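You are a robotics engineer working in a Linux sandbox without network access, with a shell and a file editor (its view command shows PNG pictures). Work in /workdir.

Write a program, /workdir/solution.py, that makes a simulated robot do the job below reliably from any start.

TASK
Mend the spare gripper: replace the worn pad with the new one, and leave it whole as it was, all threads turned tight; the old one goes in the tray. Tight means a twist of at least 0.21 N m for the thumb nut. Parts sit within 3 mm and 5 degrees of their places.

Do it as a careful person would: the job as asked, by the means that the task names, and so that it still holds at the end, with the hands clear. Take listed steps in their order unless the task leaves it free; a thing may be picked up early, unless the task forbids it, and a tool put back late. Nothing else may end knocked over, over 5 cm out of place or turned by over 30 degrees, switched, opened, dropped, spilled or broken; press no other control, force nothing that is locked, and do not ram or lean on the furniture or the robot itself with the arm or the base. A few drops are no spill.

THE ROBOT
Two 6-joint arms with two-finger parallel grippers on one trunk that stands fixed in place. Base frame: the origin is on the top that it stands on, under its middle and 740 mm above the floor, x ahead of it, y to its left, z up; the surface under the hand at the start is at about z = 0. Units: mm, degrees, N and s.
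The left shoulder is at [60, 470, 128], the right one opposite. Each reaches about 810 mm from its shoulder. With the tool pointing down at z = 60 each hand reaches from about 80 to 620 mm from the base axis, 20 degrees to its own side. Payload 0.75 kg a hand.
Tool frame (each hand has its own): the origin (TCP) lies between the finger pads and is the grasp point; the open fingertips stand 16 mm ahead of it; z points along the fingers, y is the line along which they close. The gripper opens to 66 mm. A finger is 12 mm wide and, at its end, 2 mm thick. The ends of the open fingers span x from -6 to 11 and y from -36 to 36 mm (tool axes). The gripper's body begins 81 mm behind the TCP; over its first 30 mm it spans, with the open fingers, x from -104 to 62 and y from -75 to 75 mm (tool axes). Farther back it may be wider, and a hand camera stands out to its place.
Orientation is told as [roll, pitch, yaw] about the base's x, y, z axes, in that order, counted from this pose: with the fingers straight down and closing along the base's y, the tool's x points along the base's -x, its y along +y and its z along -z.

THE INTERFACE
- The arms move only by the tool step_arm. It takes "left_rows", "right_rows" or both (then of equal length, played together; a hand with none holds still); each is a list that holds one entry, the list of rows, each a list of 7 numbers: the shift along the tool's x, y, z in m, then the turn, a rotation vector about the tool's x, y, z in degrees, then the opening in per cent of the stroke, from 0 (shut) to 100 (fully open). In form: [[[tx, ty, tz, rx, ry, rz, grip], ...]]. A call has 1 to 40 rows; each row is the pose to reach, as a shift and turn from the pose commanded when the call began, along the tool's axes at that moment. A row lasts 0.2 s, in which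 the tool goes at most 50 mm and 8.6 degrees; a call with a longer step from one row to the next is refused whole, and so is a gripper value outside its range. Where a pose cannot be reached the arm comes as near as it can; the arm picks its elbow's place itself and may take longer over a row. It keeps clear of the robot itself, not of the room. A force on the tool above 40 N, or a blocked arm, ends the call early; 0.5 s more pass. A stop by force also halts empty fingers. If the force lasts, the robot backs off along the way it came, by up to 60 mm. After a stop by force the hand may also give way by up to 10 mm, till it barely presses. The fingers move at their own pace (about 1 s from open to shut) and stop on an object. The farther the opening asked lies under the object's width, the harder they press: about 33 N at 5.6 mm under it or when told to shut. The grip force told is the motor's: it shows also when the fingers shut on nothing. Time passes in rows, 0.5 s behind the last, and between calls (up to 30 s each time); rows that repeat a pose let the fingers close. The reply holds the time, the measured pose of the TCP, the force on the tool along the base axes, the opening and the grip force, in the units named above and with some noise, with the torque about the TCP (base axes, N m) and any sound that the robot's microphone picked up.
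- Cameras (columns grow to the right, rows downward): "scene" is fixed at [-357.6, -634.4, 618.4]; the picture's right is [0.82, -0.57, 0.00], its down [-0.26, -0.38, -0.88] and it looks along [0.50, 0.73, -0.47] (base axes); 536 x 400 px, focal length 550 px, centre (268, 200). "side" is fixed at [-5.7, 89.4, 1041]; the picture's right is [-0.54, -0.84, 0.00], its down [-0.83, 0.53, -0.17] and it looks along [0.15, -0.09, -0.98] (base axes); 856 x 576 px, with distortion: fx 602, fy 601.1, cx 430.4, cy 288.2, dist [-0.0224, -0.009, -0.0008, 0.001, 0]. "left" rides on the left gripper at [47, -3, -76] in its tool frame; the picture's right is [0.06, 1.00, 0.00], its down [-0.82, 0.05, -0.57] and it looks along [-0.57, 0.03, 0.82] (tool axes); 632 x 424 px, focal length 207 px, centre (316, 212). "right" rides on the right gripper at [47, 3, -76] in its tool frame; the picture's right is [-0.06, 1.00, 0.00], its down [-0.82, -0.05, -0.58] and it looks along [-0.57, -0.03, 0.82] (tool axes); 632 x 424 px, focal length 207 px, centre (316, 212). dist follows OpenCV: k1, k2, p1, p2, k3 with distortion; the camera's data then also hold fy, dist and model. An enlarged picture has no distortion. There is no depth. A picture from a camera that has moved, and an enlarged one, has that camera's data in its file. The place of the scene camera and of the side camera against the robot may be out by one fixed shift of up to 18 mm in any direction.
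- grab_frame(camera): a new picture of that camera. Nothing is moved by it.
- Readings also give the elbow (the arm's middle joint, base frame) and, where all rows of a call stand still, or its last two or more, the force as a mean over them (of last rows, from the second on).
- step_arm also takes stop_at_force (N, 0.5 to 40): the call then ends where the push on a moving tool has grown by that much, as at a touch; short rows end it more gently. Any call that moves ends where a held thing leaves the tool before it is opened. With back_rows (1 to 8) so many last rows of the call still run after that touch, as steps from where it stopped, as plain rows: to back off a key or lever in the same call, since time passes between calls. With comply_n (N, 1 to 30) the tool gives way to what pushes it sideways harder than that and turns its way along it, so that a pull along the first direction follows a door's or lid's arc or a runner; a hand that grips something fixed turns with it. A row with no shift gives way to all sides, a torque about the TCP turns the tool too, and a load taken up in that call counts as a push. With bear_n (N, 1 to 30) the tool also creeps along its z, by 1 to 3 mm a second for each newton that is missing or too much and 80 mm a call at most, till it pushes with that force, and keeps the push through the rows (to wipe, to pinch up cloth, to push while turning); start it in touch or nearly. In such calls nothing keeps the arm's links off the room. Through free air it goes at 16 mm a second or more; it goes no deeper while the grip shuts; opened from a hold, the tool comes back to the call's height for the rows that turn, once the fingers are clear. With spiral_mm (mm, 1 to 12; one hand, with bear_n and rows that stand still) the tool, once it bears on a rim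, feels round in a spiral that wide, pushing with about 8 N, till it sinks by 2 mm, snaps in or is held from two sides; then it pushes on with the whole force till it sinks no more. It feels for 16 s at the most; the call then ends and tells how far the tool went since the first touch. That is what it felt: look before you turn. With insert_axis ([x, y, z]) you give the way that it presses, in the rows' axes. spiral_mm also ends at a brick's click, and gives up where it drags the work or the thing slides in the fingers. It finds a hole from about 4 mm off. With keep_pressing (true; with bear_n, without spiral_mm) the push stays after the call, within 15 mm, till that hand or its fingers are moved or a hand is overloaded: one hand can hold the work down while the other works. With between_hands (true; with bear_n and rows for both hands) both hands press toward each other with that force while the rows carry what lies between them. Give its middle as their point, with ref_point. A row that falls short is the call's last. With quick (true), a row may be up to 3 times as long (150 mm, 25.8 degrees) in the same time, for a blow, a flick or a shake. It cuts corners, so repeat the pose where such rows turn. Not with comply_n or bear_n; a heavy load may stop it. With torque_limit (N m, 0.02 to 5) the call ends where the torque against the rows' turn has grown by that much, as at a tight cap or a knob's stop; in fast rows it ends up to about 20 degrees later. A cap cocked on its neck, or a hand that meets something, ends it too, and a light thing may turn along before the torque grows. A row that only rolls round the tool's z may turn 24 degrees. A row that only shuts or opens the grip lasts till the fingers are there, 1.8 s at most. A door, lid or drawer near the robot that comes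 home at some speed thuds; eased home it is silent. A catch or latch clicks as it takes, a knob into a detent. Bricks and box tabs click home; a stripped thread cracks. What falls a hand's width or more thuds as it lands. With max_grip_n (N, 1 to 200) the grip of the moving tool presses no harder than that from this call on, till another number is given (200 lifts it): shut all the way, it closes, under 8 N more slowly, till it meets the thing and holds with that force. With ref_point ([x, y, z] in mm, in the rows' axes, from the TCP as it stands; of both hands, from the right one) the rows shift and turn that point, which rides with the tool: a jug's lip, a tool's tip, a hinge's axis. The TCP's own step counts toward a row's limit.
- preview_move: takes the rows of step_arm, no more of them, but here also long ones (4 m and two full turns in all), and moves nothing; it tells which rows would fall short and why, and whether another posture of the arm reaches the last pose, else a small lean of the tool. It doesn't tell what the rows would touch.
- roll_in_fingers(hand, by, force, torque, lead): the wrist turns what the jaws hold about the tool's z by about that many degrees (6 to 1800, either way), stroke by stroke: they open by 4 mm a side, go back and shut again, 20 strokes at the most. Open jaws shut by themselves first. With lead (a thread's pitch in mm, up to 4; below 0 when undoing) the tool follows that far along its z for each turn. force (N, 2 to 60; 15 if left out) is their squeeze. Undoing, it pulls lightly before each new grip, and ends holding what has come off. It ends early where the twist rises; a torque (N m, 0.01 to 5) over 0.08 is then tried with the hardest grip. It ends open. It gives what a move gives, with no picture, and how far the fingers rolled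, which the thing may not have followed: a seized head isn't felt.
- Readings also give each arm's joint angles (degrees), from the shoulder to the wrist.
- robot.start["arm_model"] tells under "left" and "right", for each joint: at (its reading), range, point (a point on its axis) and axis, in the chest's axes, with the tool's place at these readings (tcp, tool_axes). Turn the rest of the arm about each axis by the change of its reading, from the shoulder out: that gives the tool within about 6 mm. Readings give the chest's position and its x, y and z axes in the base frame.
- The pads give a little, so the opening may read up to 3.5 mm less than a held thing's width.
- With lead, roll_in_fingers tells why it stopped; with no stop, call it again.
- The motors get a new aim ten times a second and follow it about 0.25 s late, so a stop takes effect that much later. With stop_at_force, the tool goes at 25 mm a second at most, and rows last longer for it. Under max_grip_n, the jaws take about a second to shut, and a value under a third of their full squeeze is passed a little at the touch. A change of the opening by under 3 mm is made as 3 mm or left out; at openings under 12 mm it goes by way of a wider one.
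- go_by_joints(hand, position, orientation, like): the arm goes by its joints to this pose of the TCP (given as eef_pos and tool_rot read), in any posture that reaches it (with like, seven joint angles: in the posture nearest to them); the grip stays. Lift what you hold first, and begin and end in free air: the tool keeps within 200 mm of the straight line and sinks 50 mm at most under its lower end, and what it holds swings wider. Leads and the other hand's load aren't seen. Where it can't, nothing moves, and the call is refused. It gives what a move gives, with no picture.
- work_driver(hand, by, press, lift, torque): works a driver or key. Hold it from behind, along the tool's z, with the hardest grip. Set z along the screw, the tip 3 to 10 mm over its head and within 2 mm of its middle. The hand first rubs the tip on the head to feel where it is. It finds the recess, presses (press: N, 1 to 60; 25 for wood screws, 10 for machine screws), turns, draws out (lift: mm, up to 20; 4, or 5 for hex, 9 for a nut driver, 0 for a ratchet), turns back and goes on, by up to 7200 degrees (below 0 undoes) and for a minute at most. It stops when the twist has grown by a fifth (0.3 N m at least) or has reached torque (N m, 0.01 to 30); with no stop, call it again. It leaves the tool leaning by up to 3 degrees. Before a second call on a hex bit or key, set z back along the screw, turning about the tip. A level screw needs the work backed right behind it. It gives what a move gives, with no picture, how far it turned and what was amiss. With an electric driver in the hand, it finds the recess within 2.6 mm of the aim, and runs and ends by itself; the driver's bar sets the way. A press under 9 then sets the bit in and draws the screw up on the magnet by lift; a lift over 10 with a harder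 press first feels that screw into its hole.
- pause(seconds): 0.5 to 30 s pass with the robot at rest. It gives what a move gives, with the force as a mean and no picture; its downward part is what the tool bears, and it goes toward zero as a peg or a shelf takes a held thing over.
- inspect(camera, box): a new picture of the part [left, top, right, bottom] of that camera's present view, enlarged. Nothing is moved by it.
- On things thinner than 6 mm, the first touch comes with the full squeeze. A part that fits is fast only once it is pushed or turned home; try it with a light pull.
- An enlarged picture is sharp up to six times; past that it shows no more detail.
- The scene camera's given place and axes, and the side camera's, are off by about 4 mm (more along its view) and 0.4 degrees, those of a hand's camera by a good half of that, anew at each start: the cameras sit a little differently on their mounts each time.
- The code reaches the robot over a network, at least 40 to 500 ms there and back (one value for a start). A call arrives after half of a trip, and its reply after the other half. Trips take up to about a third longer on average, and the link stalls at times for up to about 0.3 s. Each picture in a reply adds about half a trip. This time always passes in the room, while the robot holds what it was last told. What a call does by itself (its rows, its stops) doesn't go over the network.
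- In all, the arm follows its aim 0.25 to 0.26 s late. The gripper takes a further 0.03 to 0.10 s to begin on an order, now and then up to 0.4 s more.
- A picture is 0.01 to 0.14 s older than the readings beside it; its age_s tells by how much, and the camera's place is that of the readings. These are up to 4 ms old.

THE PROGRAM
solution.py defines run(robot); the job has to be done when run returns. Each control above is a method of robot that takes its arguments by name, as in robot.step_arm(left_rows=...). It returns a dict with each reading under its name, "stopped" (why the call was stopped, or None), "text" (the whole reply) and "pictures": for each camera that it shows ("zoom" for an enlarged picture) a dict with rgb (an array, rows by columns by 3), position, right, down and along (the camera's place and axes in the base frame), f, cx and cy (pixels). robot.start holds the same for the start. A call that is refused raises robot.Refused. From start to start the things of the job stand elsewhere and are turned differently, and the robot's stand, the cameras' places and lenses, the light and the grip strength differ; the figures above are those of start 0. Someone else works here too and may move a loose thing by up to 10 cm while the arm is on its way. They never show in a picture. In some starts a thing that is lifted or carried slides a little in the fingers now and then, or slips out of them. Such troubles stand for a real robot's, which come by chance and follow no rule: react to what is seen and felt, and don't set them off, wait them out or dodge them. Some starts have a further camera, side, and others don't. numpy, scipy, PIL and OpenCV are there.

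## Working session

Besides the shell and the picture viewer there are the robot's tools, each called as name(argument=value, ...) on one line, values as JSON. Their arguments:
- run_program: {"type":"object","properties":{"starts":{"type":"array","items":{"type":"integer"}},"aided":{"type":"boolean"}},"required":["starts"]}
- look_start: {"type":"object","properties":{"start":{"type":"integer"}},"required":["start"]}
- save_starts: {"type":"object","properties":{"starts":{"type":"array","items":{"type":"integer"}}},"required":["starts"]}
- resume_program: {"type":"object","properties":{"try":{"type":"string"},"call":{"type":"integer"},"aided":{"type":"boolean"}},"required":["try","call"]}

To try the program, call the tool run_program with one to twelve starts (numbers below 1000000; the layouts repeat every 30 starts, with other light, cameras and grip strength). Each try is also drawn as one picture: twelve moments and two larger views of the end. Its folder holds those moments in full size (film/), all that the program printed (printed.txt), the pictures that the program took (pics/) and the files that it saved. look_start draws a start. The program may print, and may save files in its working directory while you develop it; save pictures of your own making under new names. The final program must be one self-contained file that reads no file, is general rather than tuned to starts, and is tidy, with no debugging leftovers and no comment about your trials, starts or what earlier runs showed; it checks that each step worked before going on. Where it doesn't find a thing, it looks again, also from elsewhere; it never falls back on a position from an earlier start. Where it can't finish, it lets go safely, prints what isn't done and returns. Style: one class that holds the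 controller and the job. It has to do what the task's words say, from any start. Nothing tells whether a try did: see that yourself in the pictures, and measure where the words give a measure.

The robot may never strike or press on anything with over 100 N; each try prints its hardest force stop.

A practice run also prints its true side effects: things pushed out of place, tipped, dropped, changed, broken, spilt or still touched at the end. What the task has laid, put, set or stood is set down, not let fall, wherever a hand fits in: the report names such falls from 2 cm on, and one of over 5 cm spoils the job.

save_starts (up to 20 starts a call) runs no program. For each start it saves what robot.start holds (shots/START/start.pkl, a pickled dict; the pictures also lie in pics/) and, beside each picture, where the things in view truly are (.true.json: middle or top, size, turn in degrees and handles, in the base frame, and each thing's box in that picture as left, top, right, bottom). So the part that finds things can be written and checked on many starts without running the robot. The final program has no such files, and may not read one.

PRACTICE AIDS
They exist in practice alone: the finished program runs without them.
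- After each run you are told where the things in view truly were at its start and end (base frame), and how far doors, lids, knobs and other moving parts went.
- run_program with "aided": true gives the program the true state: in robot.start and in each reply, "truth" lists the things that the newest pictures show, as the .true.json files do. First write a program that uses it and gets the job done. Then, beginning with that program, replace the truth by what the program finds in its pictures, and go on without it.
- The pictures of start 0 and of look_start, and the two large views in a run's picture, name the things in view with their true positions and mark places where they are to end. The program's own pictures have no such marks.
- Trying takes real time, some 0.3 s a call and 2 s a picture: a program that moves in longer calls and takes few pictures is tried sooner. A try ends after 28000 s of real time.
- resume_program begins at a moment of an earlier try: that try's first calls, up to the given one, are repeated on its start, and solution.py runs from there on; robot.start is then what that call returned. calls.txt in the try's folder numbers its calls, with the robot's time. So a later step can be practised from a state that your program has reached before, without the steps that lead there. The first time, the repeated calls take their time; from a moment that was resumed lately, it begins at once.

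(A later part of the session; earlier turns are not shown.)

View /workdir/runs/060_start277/film.png

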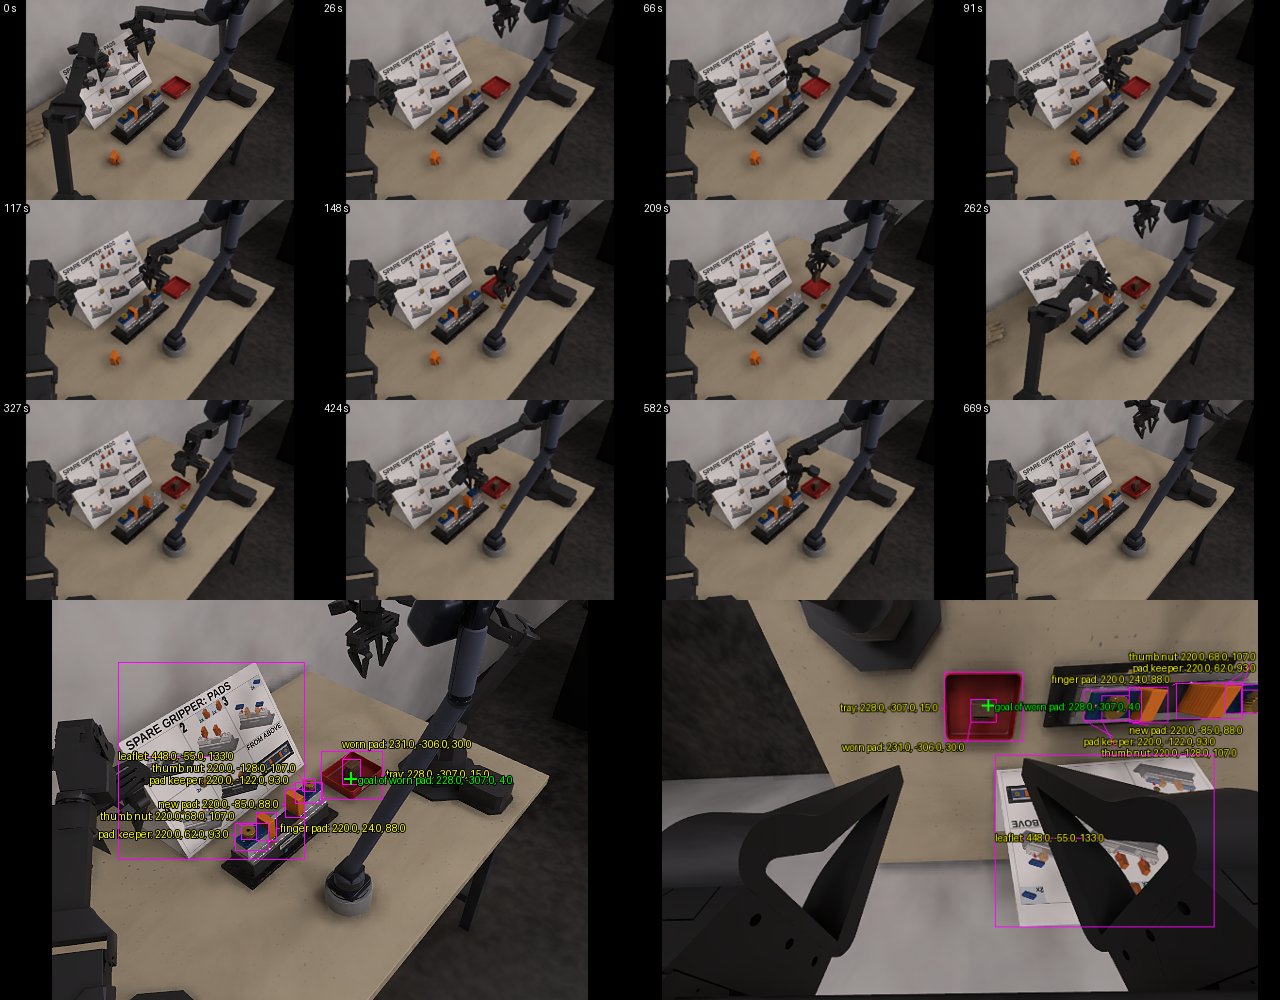

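```bash
cd /workdir && sed -n 1,700p solution.py | head -c 29000
```

```text
"""Mend the spare gripper: swap its worn pad for the new one.

Lengths are in mm and angles in degrees; a pose is a 4 x 4 matrix in the base frame.
The arms' readings are off by millimetres and degrees, so every part is located by fitting
its known shape to a hand camera's picture, and the hand moves relative to what it has seen.
"""
import itertools
from contextlib import contextmanager, suppress

import cv2
import numpy as np
from scipy.ndimage import gaussian_filter1d, map_coordinates
from scipy.optimize import least_squares
from scipy.spatial import ConvexHull
from scipy.spatial.transform import Rotation


# ---------------------------------------------------------------- poses

def pose(position=(0, 0, 0), turn=(0, 0, 0)):
    """The pose at a position, turned by a rotation vector or matrix."""
    T = np.eye(4)
    T[:3, :3] = turn if np.ndim(turn) == 2 else cv2.Rodrigues(np.radians(np.asarray(turn, float)))[0]
    T[:3, 3] = position
    return T


def level(position, yaw=0.0):
    return pose(position, (0, 0, yaw))


def inv(T):
    return pose(-T[:3, :3].T @ T[:3, 3], T[:3, :3].T)


def apply(T, points):
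    return np.asarray(points, float) @ T[:3, :3].T + T[:3, 3]


def rotvec(R):
    return Rotation.from_matrix(R[:3, :3]).as_rotvec(degrees=True)


def gap(A, B):
    """The shift and turn that lead from pose B to pose A."""
    return np.r_[A[:3, 3] - B[:3, 3], rotvec(A[:3, :3] @ B[:3, :3].T)]


def twist(v, centre):
    """The small motion v (shift, turn) about a centre."""
    return pose(centre + v[:3], v[3:]) @ pose(-centre)


def yaw_of(T):
    return np.degrees(np.arctan2(-T[0, 1], T[1, 1]))


def tilt_of(T):
    return np.degrees(np.arccos(np.clip(T[2, 2], -1, 1)))


def raised(T, height):
    return pose((0, 0, height)) @ T


def at_height(T, z):
    return raised(T, z - T[2, 3])


def eased(count):
    """Steps from 0 to 1 that begin and end gently."""
    t = np.linspace(0, 1, count + 1)
    return t * t * (3 - 2 * t)


DOWN = pose(turn=(0, 180, 0))


def downward(position, yaw):
    """The tool pose with the fingers straight down."""
    return level(position, yaw) @ DOWN


# ---------------------------------------------------------------- shapes

PAINTS = {"blue": (19, 45, 80), "brass": (100, 72, 25), "orange": (165, 80, 20), "brown": (72, 54, 40),
          "red": (130, 30, 27), "table": (118, 103, 84), "steel": (120, 112, 106), "dark": (46, 42, 40),
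          "black": (28, 25, 23), "finger": (30, 26, 22), "unknown": (0, 0, 0)}
PAINT = {name: i for i, name in enumerate(PAINTS)}
NO_POINTS = np.zeros((0, 3))


def hull(points, paint, edges=(), radius=0.0):
    """A convex solid. Its outline is looked for along edges, (start, end) pairs that are rounded by a radius."""
    points = np.asarray(points, float)
    samples, ways, radii = [NO_POINTS], [NO_POINTS], []
    for (a, b), r in zip(np.asarray(edges, float), np.broadcast_to(radius, len(edges))):
        length = np.linalg.norm(b - a)
        n = int(np.clip(length / 1.3, 1, 50))
        samples.append(a + np.outer((np.arange(n) + 0.5) / n, b - a))
        ways.append(np.tile((b - a) / length, (n, 1)))
        radii += [r] * n
    return {"planes": np.unique(ConvexHull(points).equations.round(6), axis=0), "paint": PAINT[paint],
            "corners": points, "samples": np.vstack(samples), "ways": np.vstack(ways), "radii": np.array(radii)}


def box(xs, ys, zs, paint, radius=0.0, traced=True):
    """A box whose edges are rounded by a radius."""
    core = np.sort([xs, ys, zs], axis=1) + np.array([radius, -radius])
    corners = np.array([(x, y, z) for x in core[0] for y in core[1] for z in core[2]])
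    edges = [(corners[i], corners[i | bit]) for i in range(8) for bit in (1, 2, 4) if not i & bit]
    if radius:
        outward = np.sign(corners - corners.mean(axis=0))[:, None] * np.vstack([np.eye(3), (1 - np.eye(3)) / 2 ** 0.5])
        corners = (corners[:, None] + radius * outward).reshape(-1, 3)
    return hull(corners, paint, edges if traced else (), radius)


def circle(count):
    angles = np.linspace(0, 2 * np.pi, count, endpoint=False)
    return np.c_[np.cos(angles), np.sin(angles), 0 * angles]


def cylinder(x, y, radius, zs, paint, traced=True):
    rims = [radius * circle(48 if radius > 6 else 16) + (x, y, z) for z in zs]
    edges = [(rim[i - 1], rim[i]) for rim in rims for i in range(len(rim))]
    sides = [[(x + hair, y + hair, z) for z in zs] for hair in (-0.01, 0.01)]
    return hull(np.vstack(rims), paint, *([edges + sides, [0] * len(edges) + [radius] * 2] if traced else []))


def moved(solids, T):
    back = inv(T)
    return [dict(s, planes=s["planes"] @ back, corners=apply(T, s["corners"]), samples=apply(T, s["samples"]),
                 ways=s["ways"] @ T[:3, :3].T) for s in solids]


def points_on(solids):
    return np.vstack([points for s in solids for points in (s["corners"], s["samples"][::4])])


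def above(solids, z):
    """The corners of what stands of upright solids above a height."""
    return [dict(corners=np.maximum(s["corners"], (-np.inf, -np.inf, z))) for s in solids
            if s["corners"][:, 2].max() > z]


def pad_shape(paint):
    """A pad with its T-shaped tenon towards -y."""
    return [box((-20, 20), (-10, 10), (0, 52), paint, 2.0), box((-7, 7), (-16, -10), (0, 24), paint),
            box((-13, 13), (-23, -16), (0, 24.5), paint, 0.5)]


# A part's origin is on its underside. "seat" is its place in the spare gripper's frame, whose origin is on the table
# under the stud of the worn jaw, with y towards the other jaw. "entry" above the seat, its "nose" meets the jaw.
# It is gripped at "grip" with the tool at one of "yaws" and the fingertips "bite" beyond that (tool axes).
# "rests" are the turns in which it can lie on the table; "area" bounds its silhouette (mm^2).
# A large thing's rough place is "doubt" times less sure than that of a small one.
# Turned by "twin" about its middle it has the same outline, and only its "holes" (y, radius) tell the two apart.
PAD = {"size": (40, 20, 52), "middle": (0, -2, 25), "area": (450, 3800),
       "seat": (0, 50, 62), "entry": 26, "nose": (0, -19, 0), "grip": (0, 0, 37), "bite": (0, 0, 5),
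       "yaws": (90, -90, 0, 180),
       "rests": [(0, 0, 0), (-90, 0, 0), (90, 0, 0), (115, 0, 0), (0, 90, 0), (0, -90, 0), (180, 0, 0)]}
PARTS = {
    "worn pad": dict(PAD, shape=pad_shape("brown"), colour="brown"),
    "new pad": dict(PAD, shape=pad_shape("orange"), colour="orange"),
    "keeper": {"shape": [box((-18, 18), (-26, 38), (0, 10), "blue")], "colour": "blue",
               "size": (36, 64, 10), "middle": (0, 6, 5), "area": (400, 3500),
               "seat": (0, 0, 88), "entry": 20, "nose": (0, 0, 0), "grip": (0, 6, 5), "bite": (0, 0, 1.5),
               "yaws": (90, -90), "rests": [(0, 0, 0)], "holes": [(0, 4.5), (-17, 3.5)], "twin": (0, 0, 180)},
    "nut": {"shape": [cylinder(0, 0, 14.7, (6.6, 17.5), "brass"), cylinder(0, 0, 8.8, (0, 6.6), "brass")],
            "colour": "brass", "size": (30, 30, 17.5), "middle": (0, 0, 12), "area": (300, 1300),
            "seat": (0, 0, 98), "entry": 10, "nose": (0, 0, 0), "grip": (0, 0, 12), "bite": (2.8, 0, 4),
            "yaws": range(-180, 180, 30), "rests": [(0, 0, 0), (43, 0, 0), (90, 0, 0), (180, 0, 0)],
            "holes": [(0, 4.8)], "twin": (180, 0, 0)},
    "tray": {"shape": [box((-65, 65), (-55, 55), (0, 30), "red", 2.0)], "colour": "red",
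             "middle": (0, 0, 15), "area": (4000, 24000), "rests": [(0, 0, 0)], "doubt": 3},
}
TRAY_WALLS = [box((-65, 65), (-55, 55), (0, 4), "red"),
              *(box(xs, ys, (0, 30), "red") for side in (-1, 1) for xs, ys in (
                  ((-65, 65), (side * 51, side * 55)), ((side * 61, side * 65), (-55, 55))))]
SPAN = 196
OTHER_JAW = level((0, SPAN, 0), 180)
JAW = [box((-20, 20), (-26, 26.3), (56, 88), "steel", 0.5),
       box((-17.5, 17.5), (26, 60), (56, 62), "steel", traced=False),
       *(box((side * inner, side * 20), ys, (62, 88), "steel") for side in (-1, 1)
         for inner, ys in ((13.3, (26.3, 35)), (7.3, (35, 40)))),
       cylinder(0, 0, 3.9, (88, 108), "steel", False), cylinder(0, -17, 3, (88, 95), "steel", False)]
BODY = [box((-50, 50), (-52, SPAN + 52), (0, 9), "black"), box((-35.5, 35.5), (-30, SPAN + 30), (9, 56), "dark", 3.0),
        box((22, 33.5), (-28, SPAN + 28), (56, 58), "steel"), box((-22, -33.5), (-28, SPAN + 28), (56, 58), "steel")]
TABLE = [box((-1500, 1500), (-1500, 1500), (-20, 0), "table", traced=False)]
LOW_THINGS = box((-1500, 1500), (-1500, 1500), (-20, 45), "unknown", traced=False)
ROBOT = ([cylinder(0, 0, 52, (0, 65), "steel", False), cylinder(0, 0, 38, (0, 130), "unknown", False),
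          cylinder(-5, 0, 28, (0, 400), "unknown", False)]
         + [cylinder(60, y, r, (0, z), "unknown", False) for y in (-470, 470) for r, z in ((112, 30), (80, 170))])
BEHIND_MAST = hull(np.vstack([ROBOT[2]["corners"] - (back, 0, 0) for back in (0, 900)]), "unknown")
LEAFLET = [hull([(x, y, z) for y in (-212, 212) for x, z in ((0, 0), (134, 266), (195, 0))], "unknown")]

PITCH, THREAD = 1.25, 8.0         # the nut's rise for a turn, and in all
JAW_MIDDLE = np.array([0, 30, 90.0])
GROUND_SHAPE = (70, 121)
GROUND = np.array([(x, y, 0.0) for x in range(-40, 660, 10) for y in range(-600, 610, 10)])

STROKE = 66.0
TIP = np.array([3.1, 0, 16])      # the middle of the fingertips' edge in the tool frame


def seated(names):
    return [s for name in names for s in moved(PARTS[name]["shape"], pose(PARTS[name]["seat"]))]


def rig_shape(names):
    """The spare gripper with the named parts on its worn jaw."""
    return BODY + JAW + seated(names) + moved(JAW + seated(("nut", "keeper", "new pad")), OTHER_JAW)


def resting(name, turn, spot=(0, 0, 0), yaw=0.0):
    """The pose of a part that lies on a spot in one of its rests."""
    part, T = PARTS[name], level((0, 0, 0), yaw) @ pose(turn=turn)
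    lowest = min(apply(T, s["corners"])[:, 2].min() for s in part["shape"])
    return pose(np.subtract(spot, (*apply(T, part["middle"])[:2], lowest))) @ T


def overturn(name, turn):
    """How far a part has to be turned to stand upright; a pad on its tenon has to go the long way round."""
    return round(360 - tilt_of(turn) if "pad" in name and turn[2, 1] > 0.5 else tilt_of(turn))


def tumbled(name, place):
    """Poses of a part with its middle at a place, turned every way that looks different."""
    tilts = np.arange(0, 91 if name == "keeper" else 181, 22.5)
    spins = [1 if name == "nut" else max(round(16 * np.sin(np.radians(tilt))), 1) for tilt in tilts]
    return [level(place, yaw) @ pose(turn=(0, tilt, 0)) @ level((0, 0, 0), 360 * k / count)
            @ pose(np.negative(PARTS[name]["middle"]))
            for tilt, count in zip(tilts, spins) for k in range(count)
            for yaw in np.arange(0, 1 if name == "nut" and tilt % 180 == 0 else 360, 22.5)]


def middle_of(name, T):
    return apply(T, PARTS[name]["middle"])


def grasp(name, yaw=90, tilt=0):
    """A tool pose for gripping a part, in the part's frame."""
    return level(PARTS[name]["grip"], yaw) @ pose(turn=(0, 180 + tilt, 0)) @ pose(PARTS[name]["bite"] - TIP)


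def finger_gap(name, hold):
    """How wide a part is between the fingers in a grasp."""
    return PARTS[name]["size"][np.abs(hold[:3, 1]).argmax()]


def finger_shape(opening):
    """What the fingers hide from their camera, in the tool frame."""
    blade = [(10, -0.5, 17), (-3, -0.5, 17), (10, 2.8, 17), (-3, 2.8, 17), (21, 3.5, -25), (21, 22, -25),
             (-33, 7, -54), (-33, 35, -54), (20, 7, -54), (20, 35, -54)]
    knuckle = [(x, y, z) for x in (-27, 30) for y in (7.5, 34) for z in (-47, -70)]
    return [hull((np.array(points) + (0, opening / 2, 0)) * (1, side, 1), "finger")
            for side in (-1, 1) for points in (blade, knuckle)]


def fingertip_shape(opening):
    """The exact ends of the fingers, in the tool frame."""
    corners = np.array([(8.3, 0, 16), (-1.75, 0, 16.1), (8.3, 1.62, 16), (-1.75, 1.62, 16.1),
                        (11.3, 9.2, 0), (-7.2, 1.5, 0), (11.3, 1.5, 0), (-7.2, 9.2, 0)]) + (0, opening / 2, 0)
    return [hull(tip, "finger", tip[[[0, 1], [2, 4], [1, 5]]]) for tip in (corners, corners * (1, -1, 1))]


def hand_points(opening):
    """Points on the side of the gripper that faces the work, in the tool frame."""
    def grid(xs, ys, z):
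        return [(x, y, z) for x in np.linspace(*xs, 9) for y in np.linspace(*ys, 7)]
    finger = [(x, side * (opening / 2 + y), z) for side in (-1, 1) for z, xs, ys in (
        (16, (-2, 8.5), (0, 2)), (8, (-5, 10), (1, 6)), (0, (-8, 12), (2, 9)), (-16, (-15, 17), (4, 16)),
        (-32, (-22, 21), (6, 23)), (-50, (-30, 28), (8, 32))) for x in xs for y in ys]
    return np.array(finger + grid((-45, 40), (-76, 76), -78) + grid((-105, -45), (-36, 36), -80)
                    + grid((40, 68), (-24, 24), -66), float)


def clears_table(goal, opening):
    """Whether the hand points down at a pose, and keeps off the table."""
    points = hand_points(opening)
    return goal[2, 2] < -0.6 and (apply(goal, points)[:, 2] > np.where(points[:, 2] < -20, 12, 1.5)).all()


def clearance(points, solids):
    """A lower bound of the distance between points and solids; below zero where they overlap."""
    return min((points @ s["planes"][:, :3].T + s["planes"][:, 3]).max(axis=1).min() for s in solids)


# ---------------------------------------------------------------- pictures
# A view is a picture with its camera's f, cx, cy and pose, and with "mask": what stands in front of the lens.

SHADE = np.eye(3, dtype=np.float32) - 0.2     # weighs a change of hue above one of brightness
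PAINT_TONES = np.log(np.array(list(PAINTS.values())) + 10.0) @ SHADE


def camera_pose(picture):
    axes = np.column_stack([picture["right"], picture["down"], picture["along"]])
    return pose(picture["position"], Rotation.from_matrix(axes).as_matrix())


def project(view, points):
    seen = apply(inv(view["pose"]), points)
    return seen[..., :2] / np.maximum(seen[..., 2:], 1.0) * view["f"] + (view["cx"], view["cy"])


def rays(view, pixels):
    """The lines of sight through pixels, scaled to a depth of 1."""
    flat = (np.asarray(pixels, float) - (view["cx"], view["cy"])) / view["f"]
    return np.concatenate([flat, np.ones_like(flat[..., :1])], axis=-1) @ view["pose"][:3, :3].T


def at_level(view, pixel, z):
    """Where the line of sight through a pixel comes down to the height z."""
    eye, way = view["pose"][:3, 3], rays(view, pixel)
    return eye + way * (z - eye[2]) / min(way[2], -1e-3)


def cast(view, pixels, solids):
    """Depth, paint and index of the first solid behind each pixel."""
    eye, ways = view["pose"][:3, 3], rays(view, pixels)
    depth, paint, index = np.full(len(ways), np.inf), np.full(len(ways), PAINT["unknown"]), np.full(len(ways), -1)
    for i, solid in enumerate(solids):
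        normals = solid["planes"][:, :3]
        slope = ways @ normals.T
        reach = -(normals @ eye + solid["planes"][:, 3]) / np.where(slope == 0, 1e-12, slope)
        near = np.where(slope < 0, reach, -np.inf).max(axis=1)
        hit = (near < np.where(slope >= 0, reach, np.inf).min(axis=1)) & (near > 0) & (near < depth)
        depth[hit], paint[hit], index[hit] = near[hit], solid["paint"], i
    return depth, paint, index


def colour_mask(view, colour):
    tone = np.log(cv2.GaussianBlur(view["rgb"], (0, 0), 0.8) + 10)
    warm, yellow, bright = tone[..., 0] - tone[..., 1], tone[..., 1] - tone[..., 2], tone.mean(axis=2)
    beige = (abs(warm - 0.11) < 0.12) & (yellow > 0.11) & (yellow < 0.32) & (bright > 4.15)
    if beige.mean() > 0.08:     # the table tells the camera's colour cast and exposure
        warm, yellow, bright = (a - np.median(a[beige]) + b for a, b in ((warm, 0.11), (yellow, 0.19), (bright, 4.75)))
    glare = (bright > 5.05) & (yellow > 0.25) & (yellow > warm + 0.24)
    return {"blue": (warm < -0.22) & (yellow < -0.17),
            "brass": (warm < 0.44) & (yellow > 1.7 * warm) & ((warm > 0.08) & (yellow > 0.42) | glare),
            "orange": (warm > 0.45) & (yellow > 0.5),
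            "red": (warm > 0.5) & (yellow < 0.36),
            "brown": (warm > 0.19) & (warm < 0.5) & (yellow > 0.14) & (yellow < 0.42) & (bright < 4.45),
            "table": (abs(warm - 0.11) < 0.08) & (yellow > 0.12) & (yellow < 0.31) & (bright > 3.9),
            "white": (abs(warm - 0.04) < 0.1) & (abs(yellow + 0.01) < 0.1) & (bright > 4.45)}[colour]


def centroid(mask):
    moments = cv2.moments(mask.astype(np.uint8))
    return np.array([moments["m10"], moments["m01"]]) / moments["m00"] + 0.5


def patches(view, mask, ground, z, least, most):
    """The patches of a mask that measure least to most mm^2 if they are z above the ground, as (place, mask)."""
    for cleaning in (cv2.MORPH_CLOSE, cv2.MORPH_OPEN):
        mask = cv2.morphologyEx(mask.astype(np.uint8), cleaning, np.ones((3, 3), np.uint8))
    count, labels, stats, middles = cv2.connectedComponentsWithStats(mask)
    found = []
    for i in np.flatnonzero(stats[1:, cv2.CC_STAT_AREA] > 25) + 1:
        pixel = middles[i] + 0.5
        depth = min(cast(view, pixel[None], ground)[0][0], 3000)
        place = at_level(view, pixel, max(view["pose"][2, 3] + depth * rays(view, pixel)[2], 0) + z)
        seen = apply(inv(view["pose"]), place)
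        area = stats[i, cv2.CC_STAT_AREA] * seen[2] ** 3 / np.linalg.norm(seen) / view["f"] ** 2
        if least < area < most and (np.abs(place[:2]) < (700, 560)).all():
            found.append((place, labels == i))
    return sorted(found, key=lambda patch: -patch[1].sum())


def crossing(views, pixels):
    """The point nearest to the lines of sight through a pixel of each view."""
    ways = [rays(view, pixel) for view, pixel in zip(views, pixels)]
    across = [np.eye(3) - np.outer(way, way) / (way @ way) for way in ways]
    return np.linalg.solve(sum(across), sum(A @ view["pose"][:3, 3] for A, view in zip(across, views)))


def on_ground(view, mask, points):
    """Which points fall on a mask of the picture, clear of the fingers."""
    pixels, mask = np.floor(project(view, points)).astype(int), mask & ~silhouette(view, view["mask"])
    inside = (pixels >= 0).all(axis=1) & (pixels < mask.shape[::-1]).all(axis=1)
    pixels[~inside] = 0
    return inside & (apply(inv(view["pose"]), points)[:, 2] > 1) & mask[pixels[:, 1], pixels[:, 0]]


def white_balance(view):
    """The gains that take a camera's colour cast out, from a wide view of the table in front of the robot."""
    near = GROUND[(np.abs(GROUND - (200, 0, 0)) < (140, 380, 1)).all(axis=1)]
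    columns, rows = project(view, near[on_ground(view, True, near)]).astype(int).T
    tone = np.log(view["rgb"][rows, columns] + 10)
    return np.exp((0.11, 0, -0.19) - np.median(tone - tone[:, 1:2], axis=0))


def outline(view, solids, others):
    """The visible outline points of solids: place, normal in the picture, and the step in tone across them."""
    eye, points, ways, owner = view["pose"][:3, 3], [], [], []
    for i, solid in enumerate(solids):
        P, D = solid["samples"], solid["ways"]
        out = np.cross(D, P - eye)
        out *= np.sign(((P - solid["corners"].mean(axis=0)) * out).sum(axis=1, keepdims=True))
        points.append(P + solid["radii"][:, None] * out / (np.linalg.norm(out, axis=1, keepdims=True) + 1e-9))
        ways.append(D)
        owner.append(np.full(len(P), i))
    points, ways, owner = np.vstack(points), np.vstack(ways), np.concatenate(owner)
    depth, pixels = apply(inv(view["pose"]), points)[:, 2], project(view, points)
    along = project(view, points + ways) - pixels
    length = np.linalg.norm(along, axis=1)
    keep = ((depth > 20) & (length * depth / view["f"] > 0.25) & (pixels > 4).all(axis=1)
            & (pixels < np.subtract(view["rgb"].shape[1::-1], 5)).all(axis=1))
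    points, owner, depth, pixels = points[keep], owner[keep], depth[keep], pixels[keep]
    normals = along[keep][:, ::-1] * (-1, 1) / length[keep, None]
    aside = normals * (0.7 * view["f"] / depth)[:, None]
    (d0, paint0, own0), (d1, paint1, own1) = (cast(view, pixels + s * aside, solids + others + view["mask"])
                                              for s in (-1, 1))
    keep = (((own0 == owner) ^ (own1 == owner)) & (paint0 != paint1) & (np.maximum(paint0, paint1) < PAINT["unknown"])
            & (np.where(own0 == owner, d1, d0) > depth - 2.5))
    return points[keep], normals[keep], (PAINT_TONES[paint1] - PAINT_TONES[paint0])[keep]


def find_edges(view, pixels, normals, steps, reach):
    """How far along its normal each expected step in tone shows in the picture, and how clearly (0 to 1)."""
    offsets = np.arange(-reach - 3, reach + 3.1, 0.5)
    line = pixels[:, None] + normals[:, None] * offsets[:, None] - 0.5
    rgb = view["rgb"] + 10
    profile = np.mean([cv2.remap(rgb, (line + w * normals[:, None, ::-1] * (1, -1)).astype(np.float32), None,
                                 cv2.INTER_LINEAR, borderMode=cv2.BORDER_REPLICATE) for w in (-1.2, 0, 1.2)], axis=0)
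    weights = (steps / (steps ** 2).sum(axis=1, keepdims=True)) @ SHADE
    rise = 2 * gaussian_filter1d((np.log(profile) * weights[:, None]).sum(axis=2), 2.0, axis=1, order=1)
    score = np.minimum(rise, 0.25) * np.exp(-0.5 * (offsets / (0.9 * reach)) ** 2) + 0.01 * rise
    rows, best = np.arange(len(pixels)), score[:, 6:-6].argmax(axis=1) + 6
    # The logarithm pulls an edge to its dark side, so the place is taken from the plain values.
    weights = weights / profile[rows, best]
    slope = gaussian_filter1d((profile * weights[:, None]).sum(axis=2), 2.0, axis=1, order=1)
    strength = rise[rows, best]
    for _ in range(5):
        best = best + np.sign(slope[rows, best + 1] - slope[rows, best - 1]).astype(int) * (
            np.maximum(slope[rows, best + 1], slope[rows, best - 1]) > slope[rows, best])
    a, b, c = (slope[rows, best + k] for k in (-1, 0, 1))
    clear = (strength > 0.03) & (b >= a) & (b >= c)
    fine = 0.25 * (a - c) / np.where(clear, a - 2 * b + c - 1e-9, -np.inf)
    return offsets[best] + fine, clear * np.minimum(strength / 0.12, 1)


def fit(views, solids, guess, others, spread, centre, reach, slack=0.0):
    """Fit a shape's pose to its outline in views; returns the pose and the share of the outline that was found.

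    The guess is trusted to within spread (shifts and turns about centre, in the shape's axes), the cameras' places
    to within slack, and edges are first looked for reach mm to either side.
    """
    def placed(w, index):
        return pose(w[6:].reshape(-1, 3)[index] if slack else (0, 0, 0)) @ guess @ twist(w[:6], centre)

    def misses(w):
        return np.concatenate([(project(views[index], apply(placed(w, index), points)) * normals).sum(axis=1) - found
                               for index, points, normals, found, *_ in seen])

    centre, spread = np.asarray(centre, float), np.r_[spread, [slack] * 3 * len(views) if slack else []]
    v, share = np.zeros(len(spread)), 0.0
    for shrink in (1, 0.7, 0.45, 0.28, 0.16, 0.1, 0):
        seen = []
        for index, view in enumerate(views):
            T = placed(v, index)
            points, normals, steps = outline(view, moved(solids, T), others)
            if len(points):
                scale = view["f"] / apply(inv(view["pose"]) @ T, centre)[2]
                pixels, wide = project(view, points), float(np.clip(np.round(reach * shrink * scale), 3, 80))
                offsets, clear = find_edges(view, pixels, normals, steps, wide)
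                seen.append((index, apply(inv(T), points), normals, (pixels * normals).sum(axis=1) + offsets, clear,
                             np.full(len(points), wide), np.full(len(points), max(1.5, 0.5 * scale))))
        if sum(len(s[1]) for s in seen) < 20:
            return guess, 0.0
        clear, wide, close = (np.concatenate([s[k] for s in seen]) for k in (4, 5, 6))
        for k in range(5):
            miss = misses(v)
            J = np.stack([(misses(v + 1e-3 * e) - miss) / 1e-3 for e in np.eye(len(v))], axis=1)
            soft = np.maximum(wide / 2.5 * 0.75 ** k, 0.6 * close)
            weight = clear / (1 + (miss / soft) ** 2) ** 2 / (3 * soft) ** 2
            v = v - np.linalg.solve(J.T @ (J * weight[:, None]) + np.diag(spread ** -2.0),
                                    J.T @ (weight * miss) + v / spread ** 2)
        share = float(np.mean((clear > 0) & (np.abs(misses(v)) < close)))
    return guess @ twist(v[:6], centre), share


def silhouette(view, solids):
    mask = np.zeros(view["rgb"].shape[:2], np.uint8)
    for solid in solids:
        if apply(inv(view["pose"]), solid["corners"])[:, 2].max() < 1:
            continue
        pixels = np.clip(project(view, solid["corners"]) - 0.5, -40000, 40000)
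        cv2.fillConvexPoly(mask, cv2.convexHull(np.round(pixels * 8).astype(np.int32)), 1, shift=3)
    return mask > 0


def overlap(a, b):
    return (a & b).sum() / max((a | b).sum(), 1)


def match_patch(view, name, patch, turns, others):
    """Shift each pose level until the part's silhouette lies on a patch; returns (overlap, pose) for each."""
    free = ~silhouette(view, view["mask"] + above(others, middle_of(name, turns[0])[2])) | patch
    left, top, width, height = cv2.boundingRect(patch.astype(np.uint8))
    rim = max(width, height) // 2 + 5
    window = np.s_[max(top - rim, 0):top + height + rim, max(left - rim, 0):left + width + rim]
    view = dict(view, rgb=view["rgb"][window], cx=view["cx"] - window[1].start, cy=view["cy"] - window[0].start)
    free, patch, matches = free[window], patch[window], []
    for T in turns:
        place = middle_of(name, T)
        goal = at_level(view, centroid(patch), place[2])
        for _ in range(3):
            T = pose(goal - place) @ T
            shown = silhouette(view, [dict(corners=apply(T, s["corners"])) for s in PARTS[name]["shape"]]) & free
            place = at_level(view, centroid(shown), place[2]) if shown.any() else goal
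        matches.append((overlap(shown, patch), T))
    return matches


def holes_shown(view, name, T):
    """How clearly the picture shows the rims of a part's holes where a pose puts them (0 to 1)."""
    part = PARTS[name]
    eye = apply(inv(T), view["pose"][:3, 3]) - part["middle"]
    if abs(eye[2]) < 0.6 * np.linalg.norm(eye):
        return 0.0
    rims = np.hstack([np.multiply.outer(radius + np.linspace(-0.7, 0.7, 9), circle(24))
                      + (0, y, part["size"][2] * (eye[2] > 0)) for y, radius in part["holes"]])
    pixels = project(view, apply(T, rims)).T[::-1] - 0.5
    tone = map_coordinates(cv2.GaussianBlur(np.log(view["rgb"].mean(axis=2) + 10), (0, 0), 1.2), pixels, order=1)
    free = map_coordinates(~silhouette(view, view["mask"]), pixels, order=0).all(axis=1)
    return np.mean(free * np.minimum(np.ptp(tone, axis=1) / 0.45, 1))


def right_way(views, name, T):
    """A part's pose, or its twin if the holes say so."""
    if "twin" not in PARTS[name]:
        return T
    twin = T @ twist(np.r_[0, 0, 0, PARTS[name]["twin"]], np.array(PARTS[name]["middle"]))
    own, other = (np.mean([holes_shown(view, name, at) for view in views]) for at in (T, twin))
    return twin if other > own + 0.15 else T


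def ranked(scored):
    """Tuples that begin with a score, best first."""
    return sorted(scored, key=lambda entry: -entry[0])


# ---------------------------------------------------------------- the controller and the job

HANDS = ("left", "right")
JOINTS = [0, 1, 3, 4, 5, 6]
FRICTION = np.array([0.3, 0.5, 0.45, 0.1, 0.12, 0.35])    # about how far each joint stops short of its aim
ZERO_SPREAD = np.array([1.0, 1.5, 1.5, 2.5, 2.5, 2.5])    # about how far each joint's reading is off
ROW_LIMITS = (48, 8.3)                                    # the longest shift and turn in one row
SWEEP = 300                                               # the wrist's turn in one stroke
TIGHT, FIRM = 0.23, 0.3                                   # the nut's least and wanted twist (N m); 0.21 are asked for
STANDOFF = 48                                             # from how far the hand looks before it grips
OUTLOOKS = {hand: [downward((x, side * y, z), side * yaw) for x, y, z, yaw in (
    (220, 340, 330, 0), (300, 180, 340, 0), (150, 190, 350, 0), (230, 130, 320, 0), (60, 260, 350, 0),
    (220, 130, 300, -90), (330, 330, 340, -90))] for hand, side in zip(HANDS, (1, -1))}


class Trouble(Exception):
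    """A step did not work."""


class Mender:
    def __init__(self, robot):
        self.robot, self.now = robot, dict(robot.start)
        self.chest = pose(self.now["chest position"], Rotation.from_matrix(self.now["chest axes"]).as_matrix().T)
        self.model = self.now["arm_model"]
        self.zero = {hand: np.zeros(6) for hand in HANDS}
        self.lead = {hand: np.array([-FRICTION, FRICTION]) for hand in HANDS}
        self.aim = {hand: self.angles(hand) for hand in HANDS}
        self.opening = {hand: STROKE for hand in HANDS}
        self.lens, self.gain = self.now["pictures"], 
```

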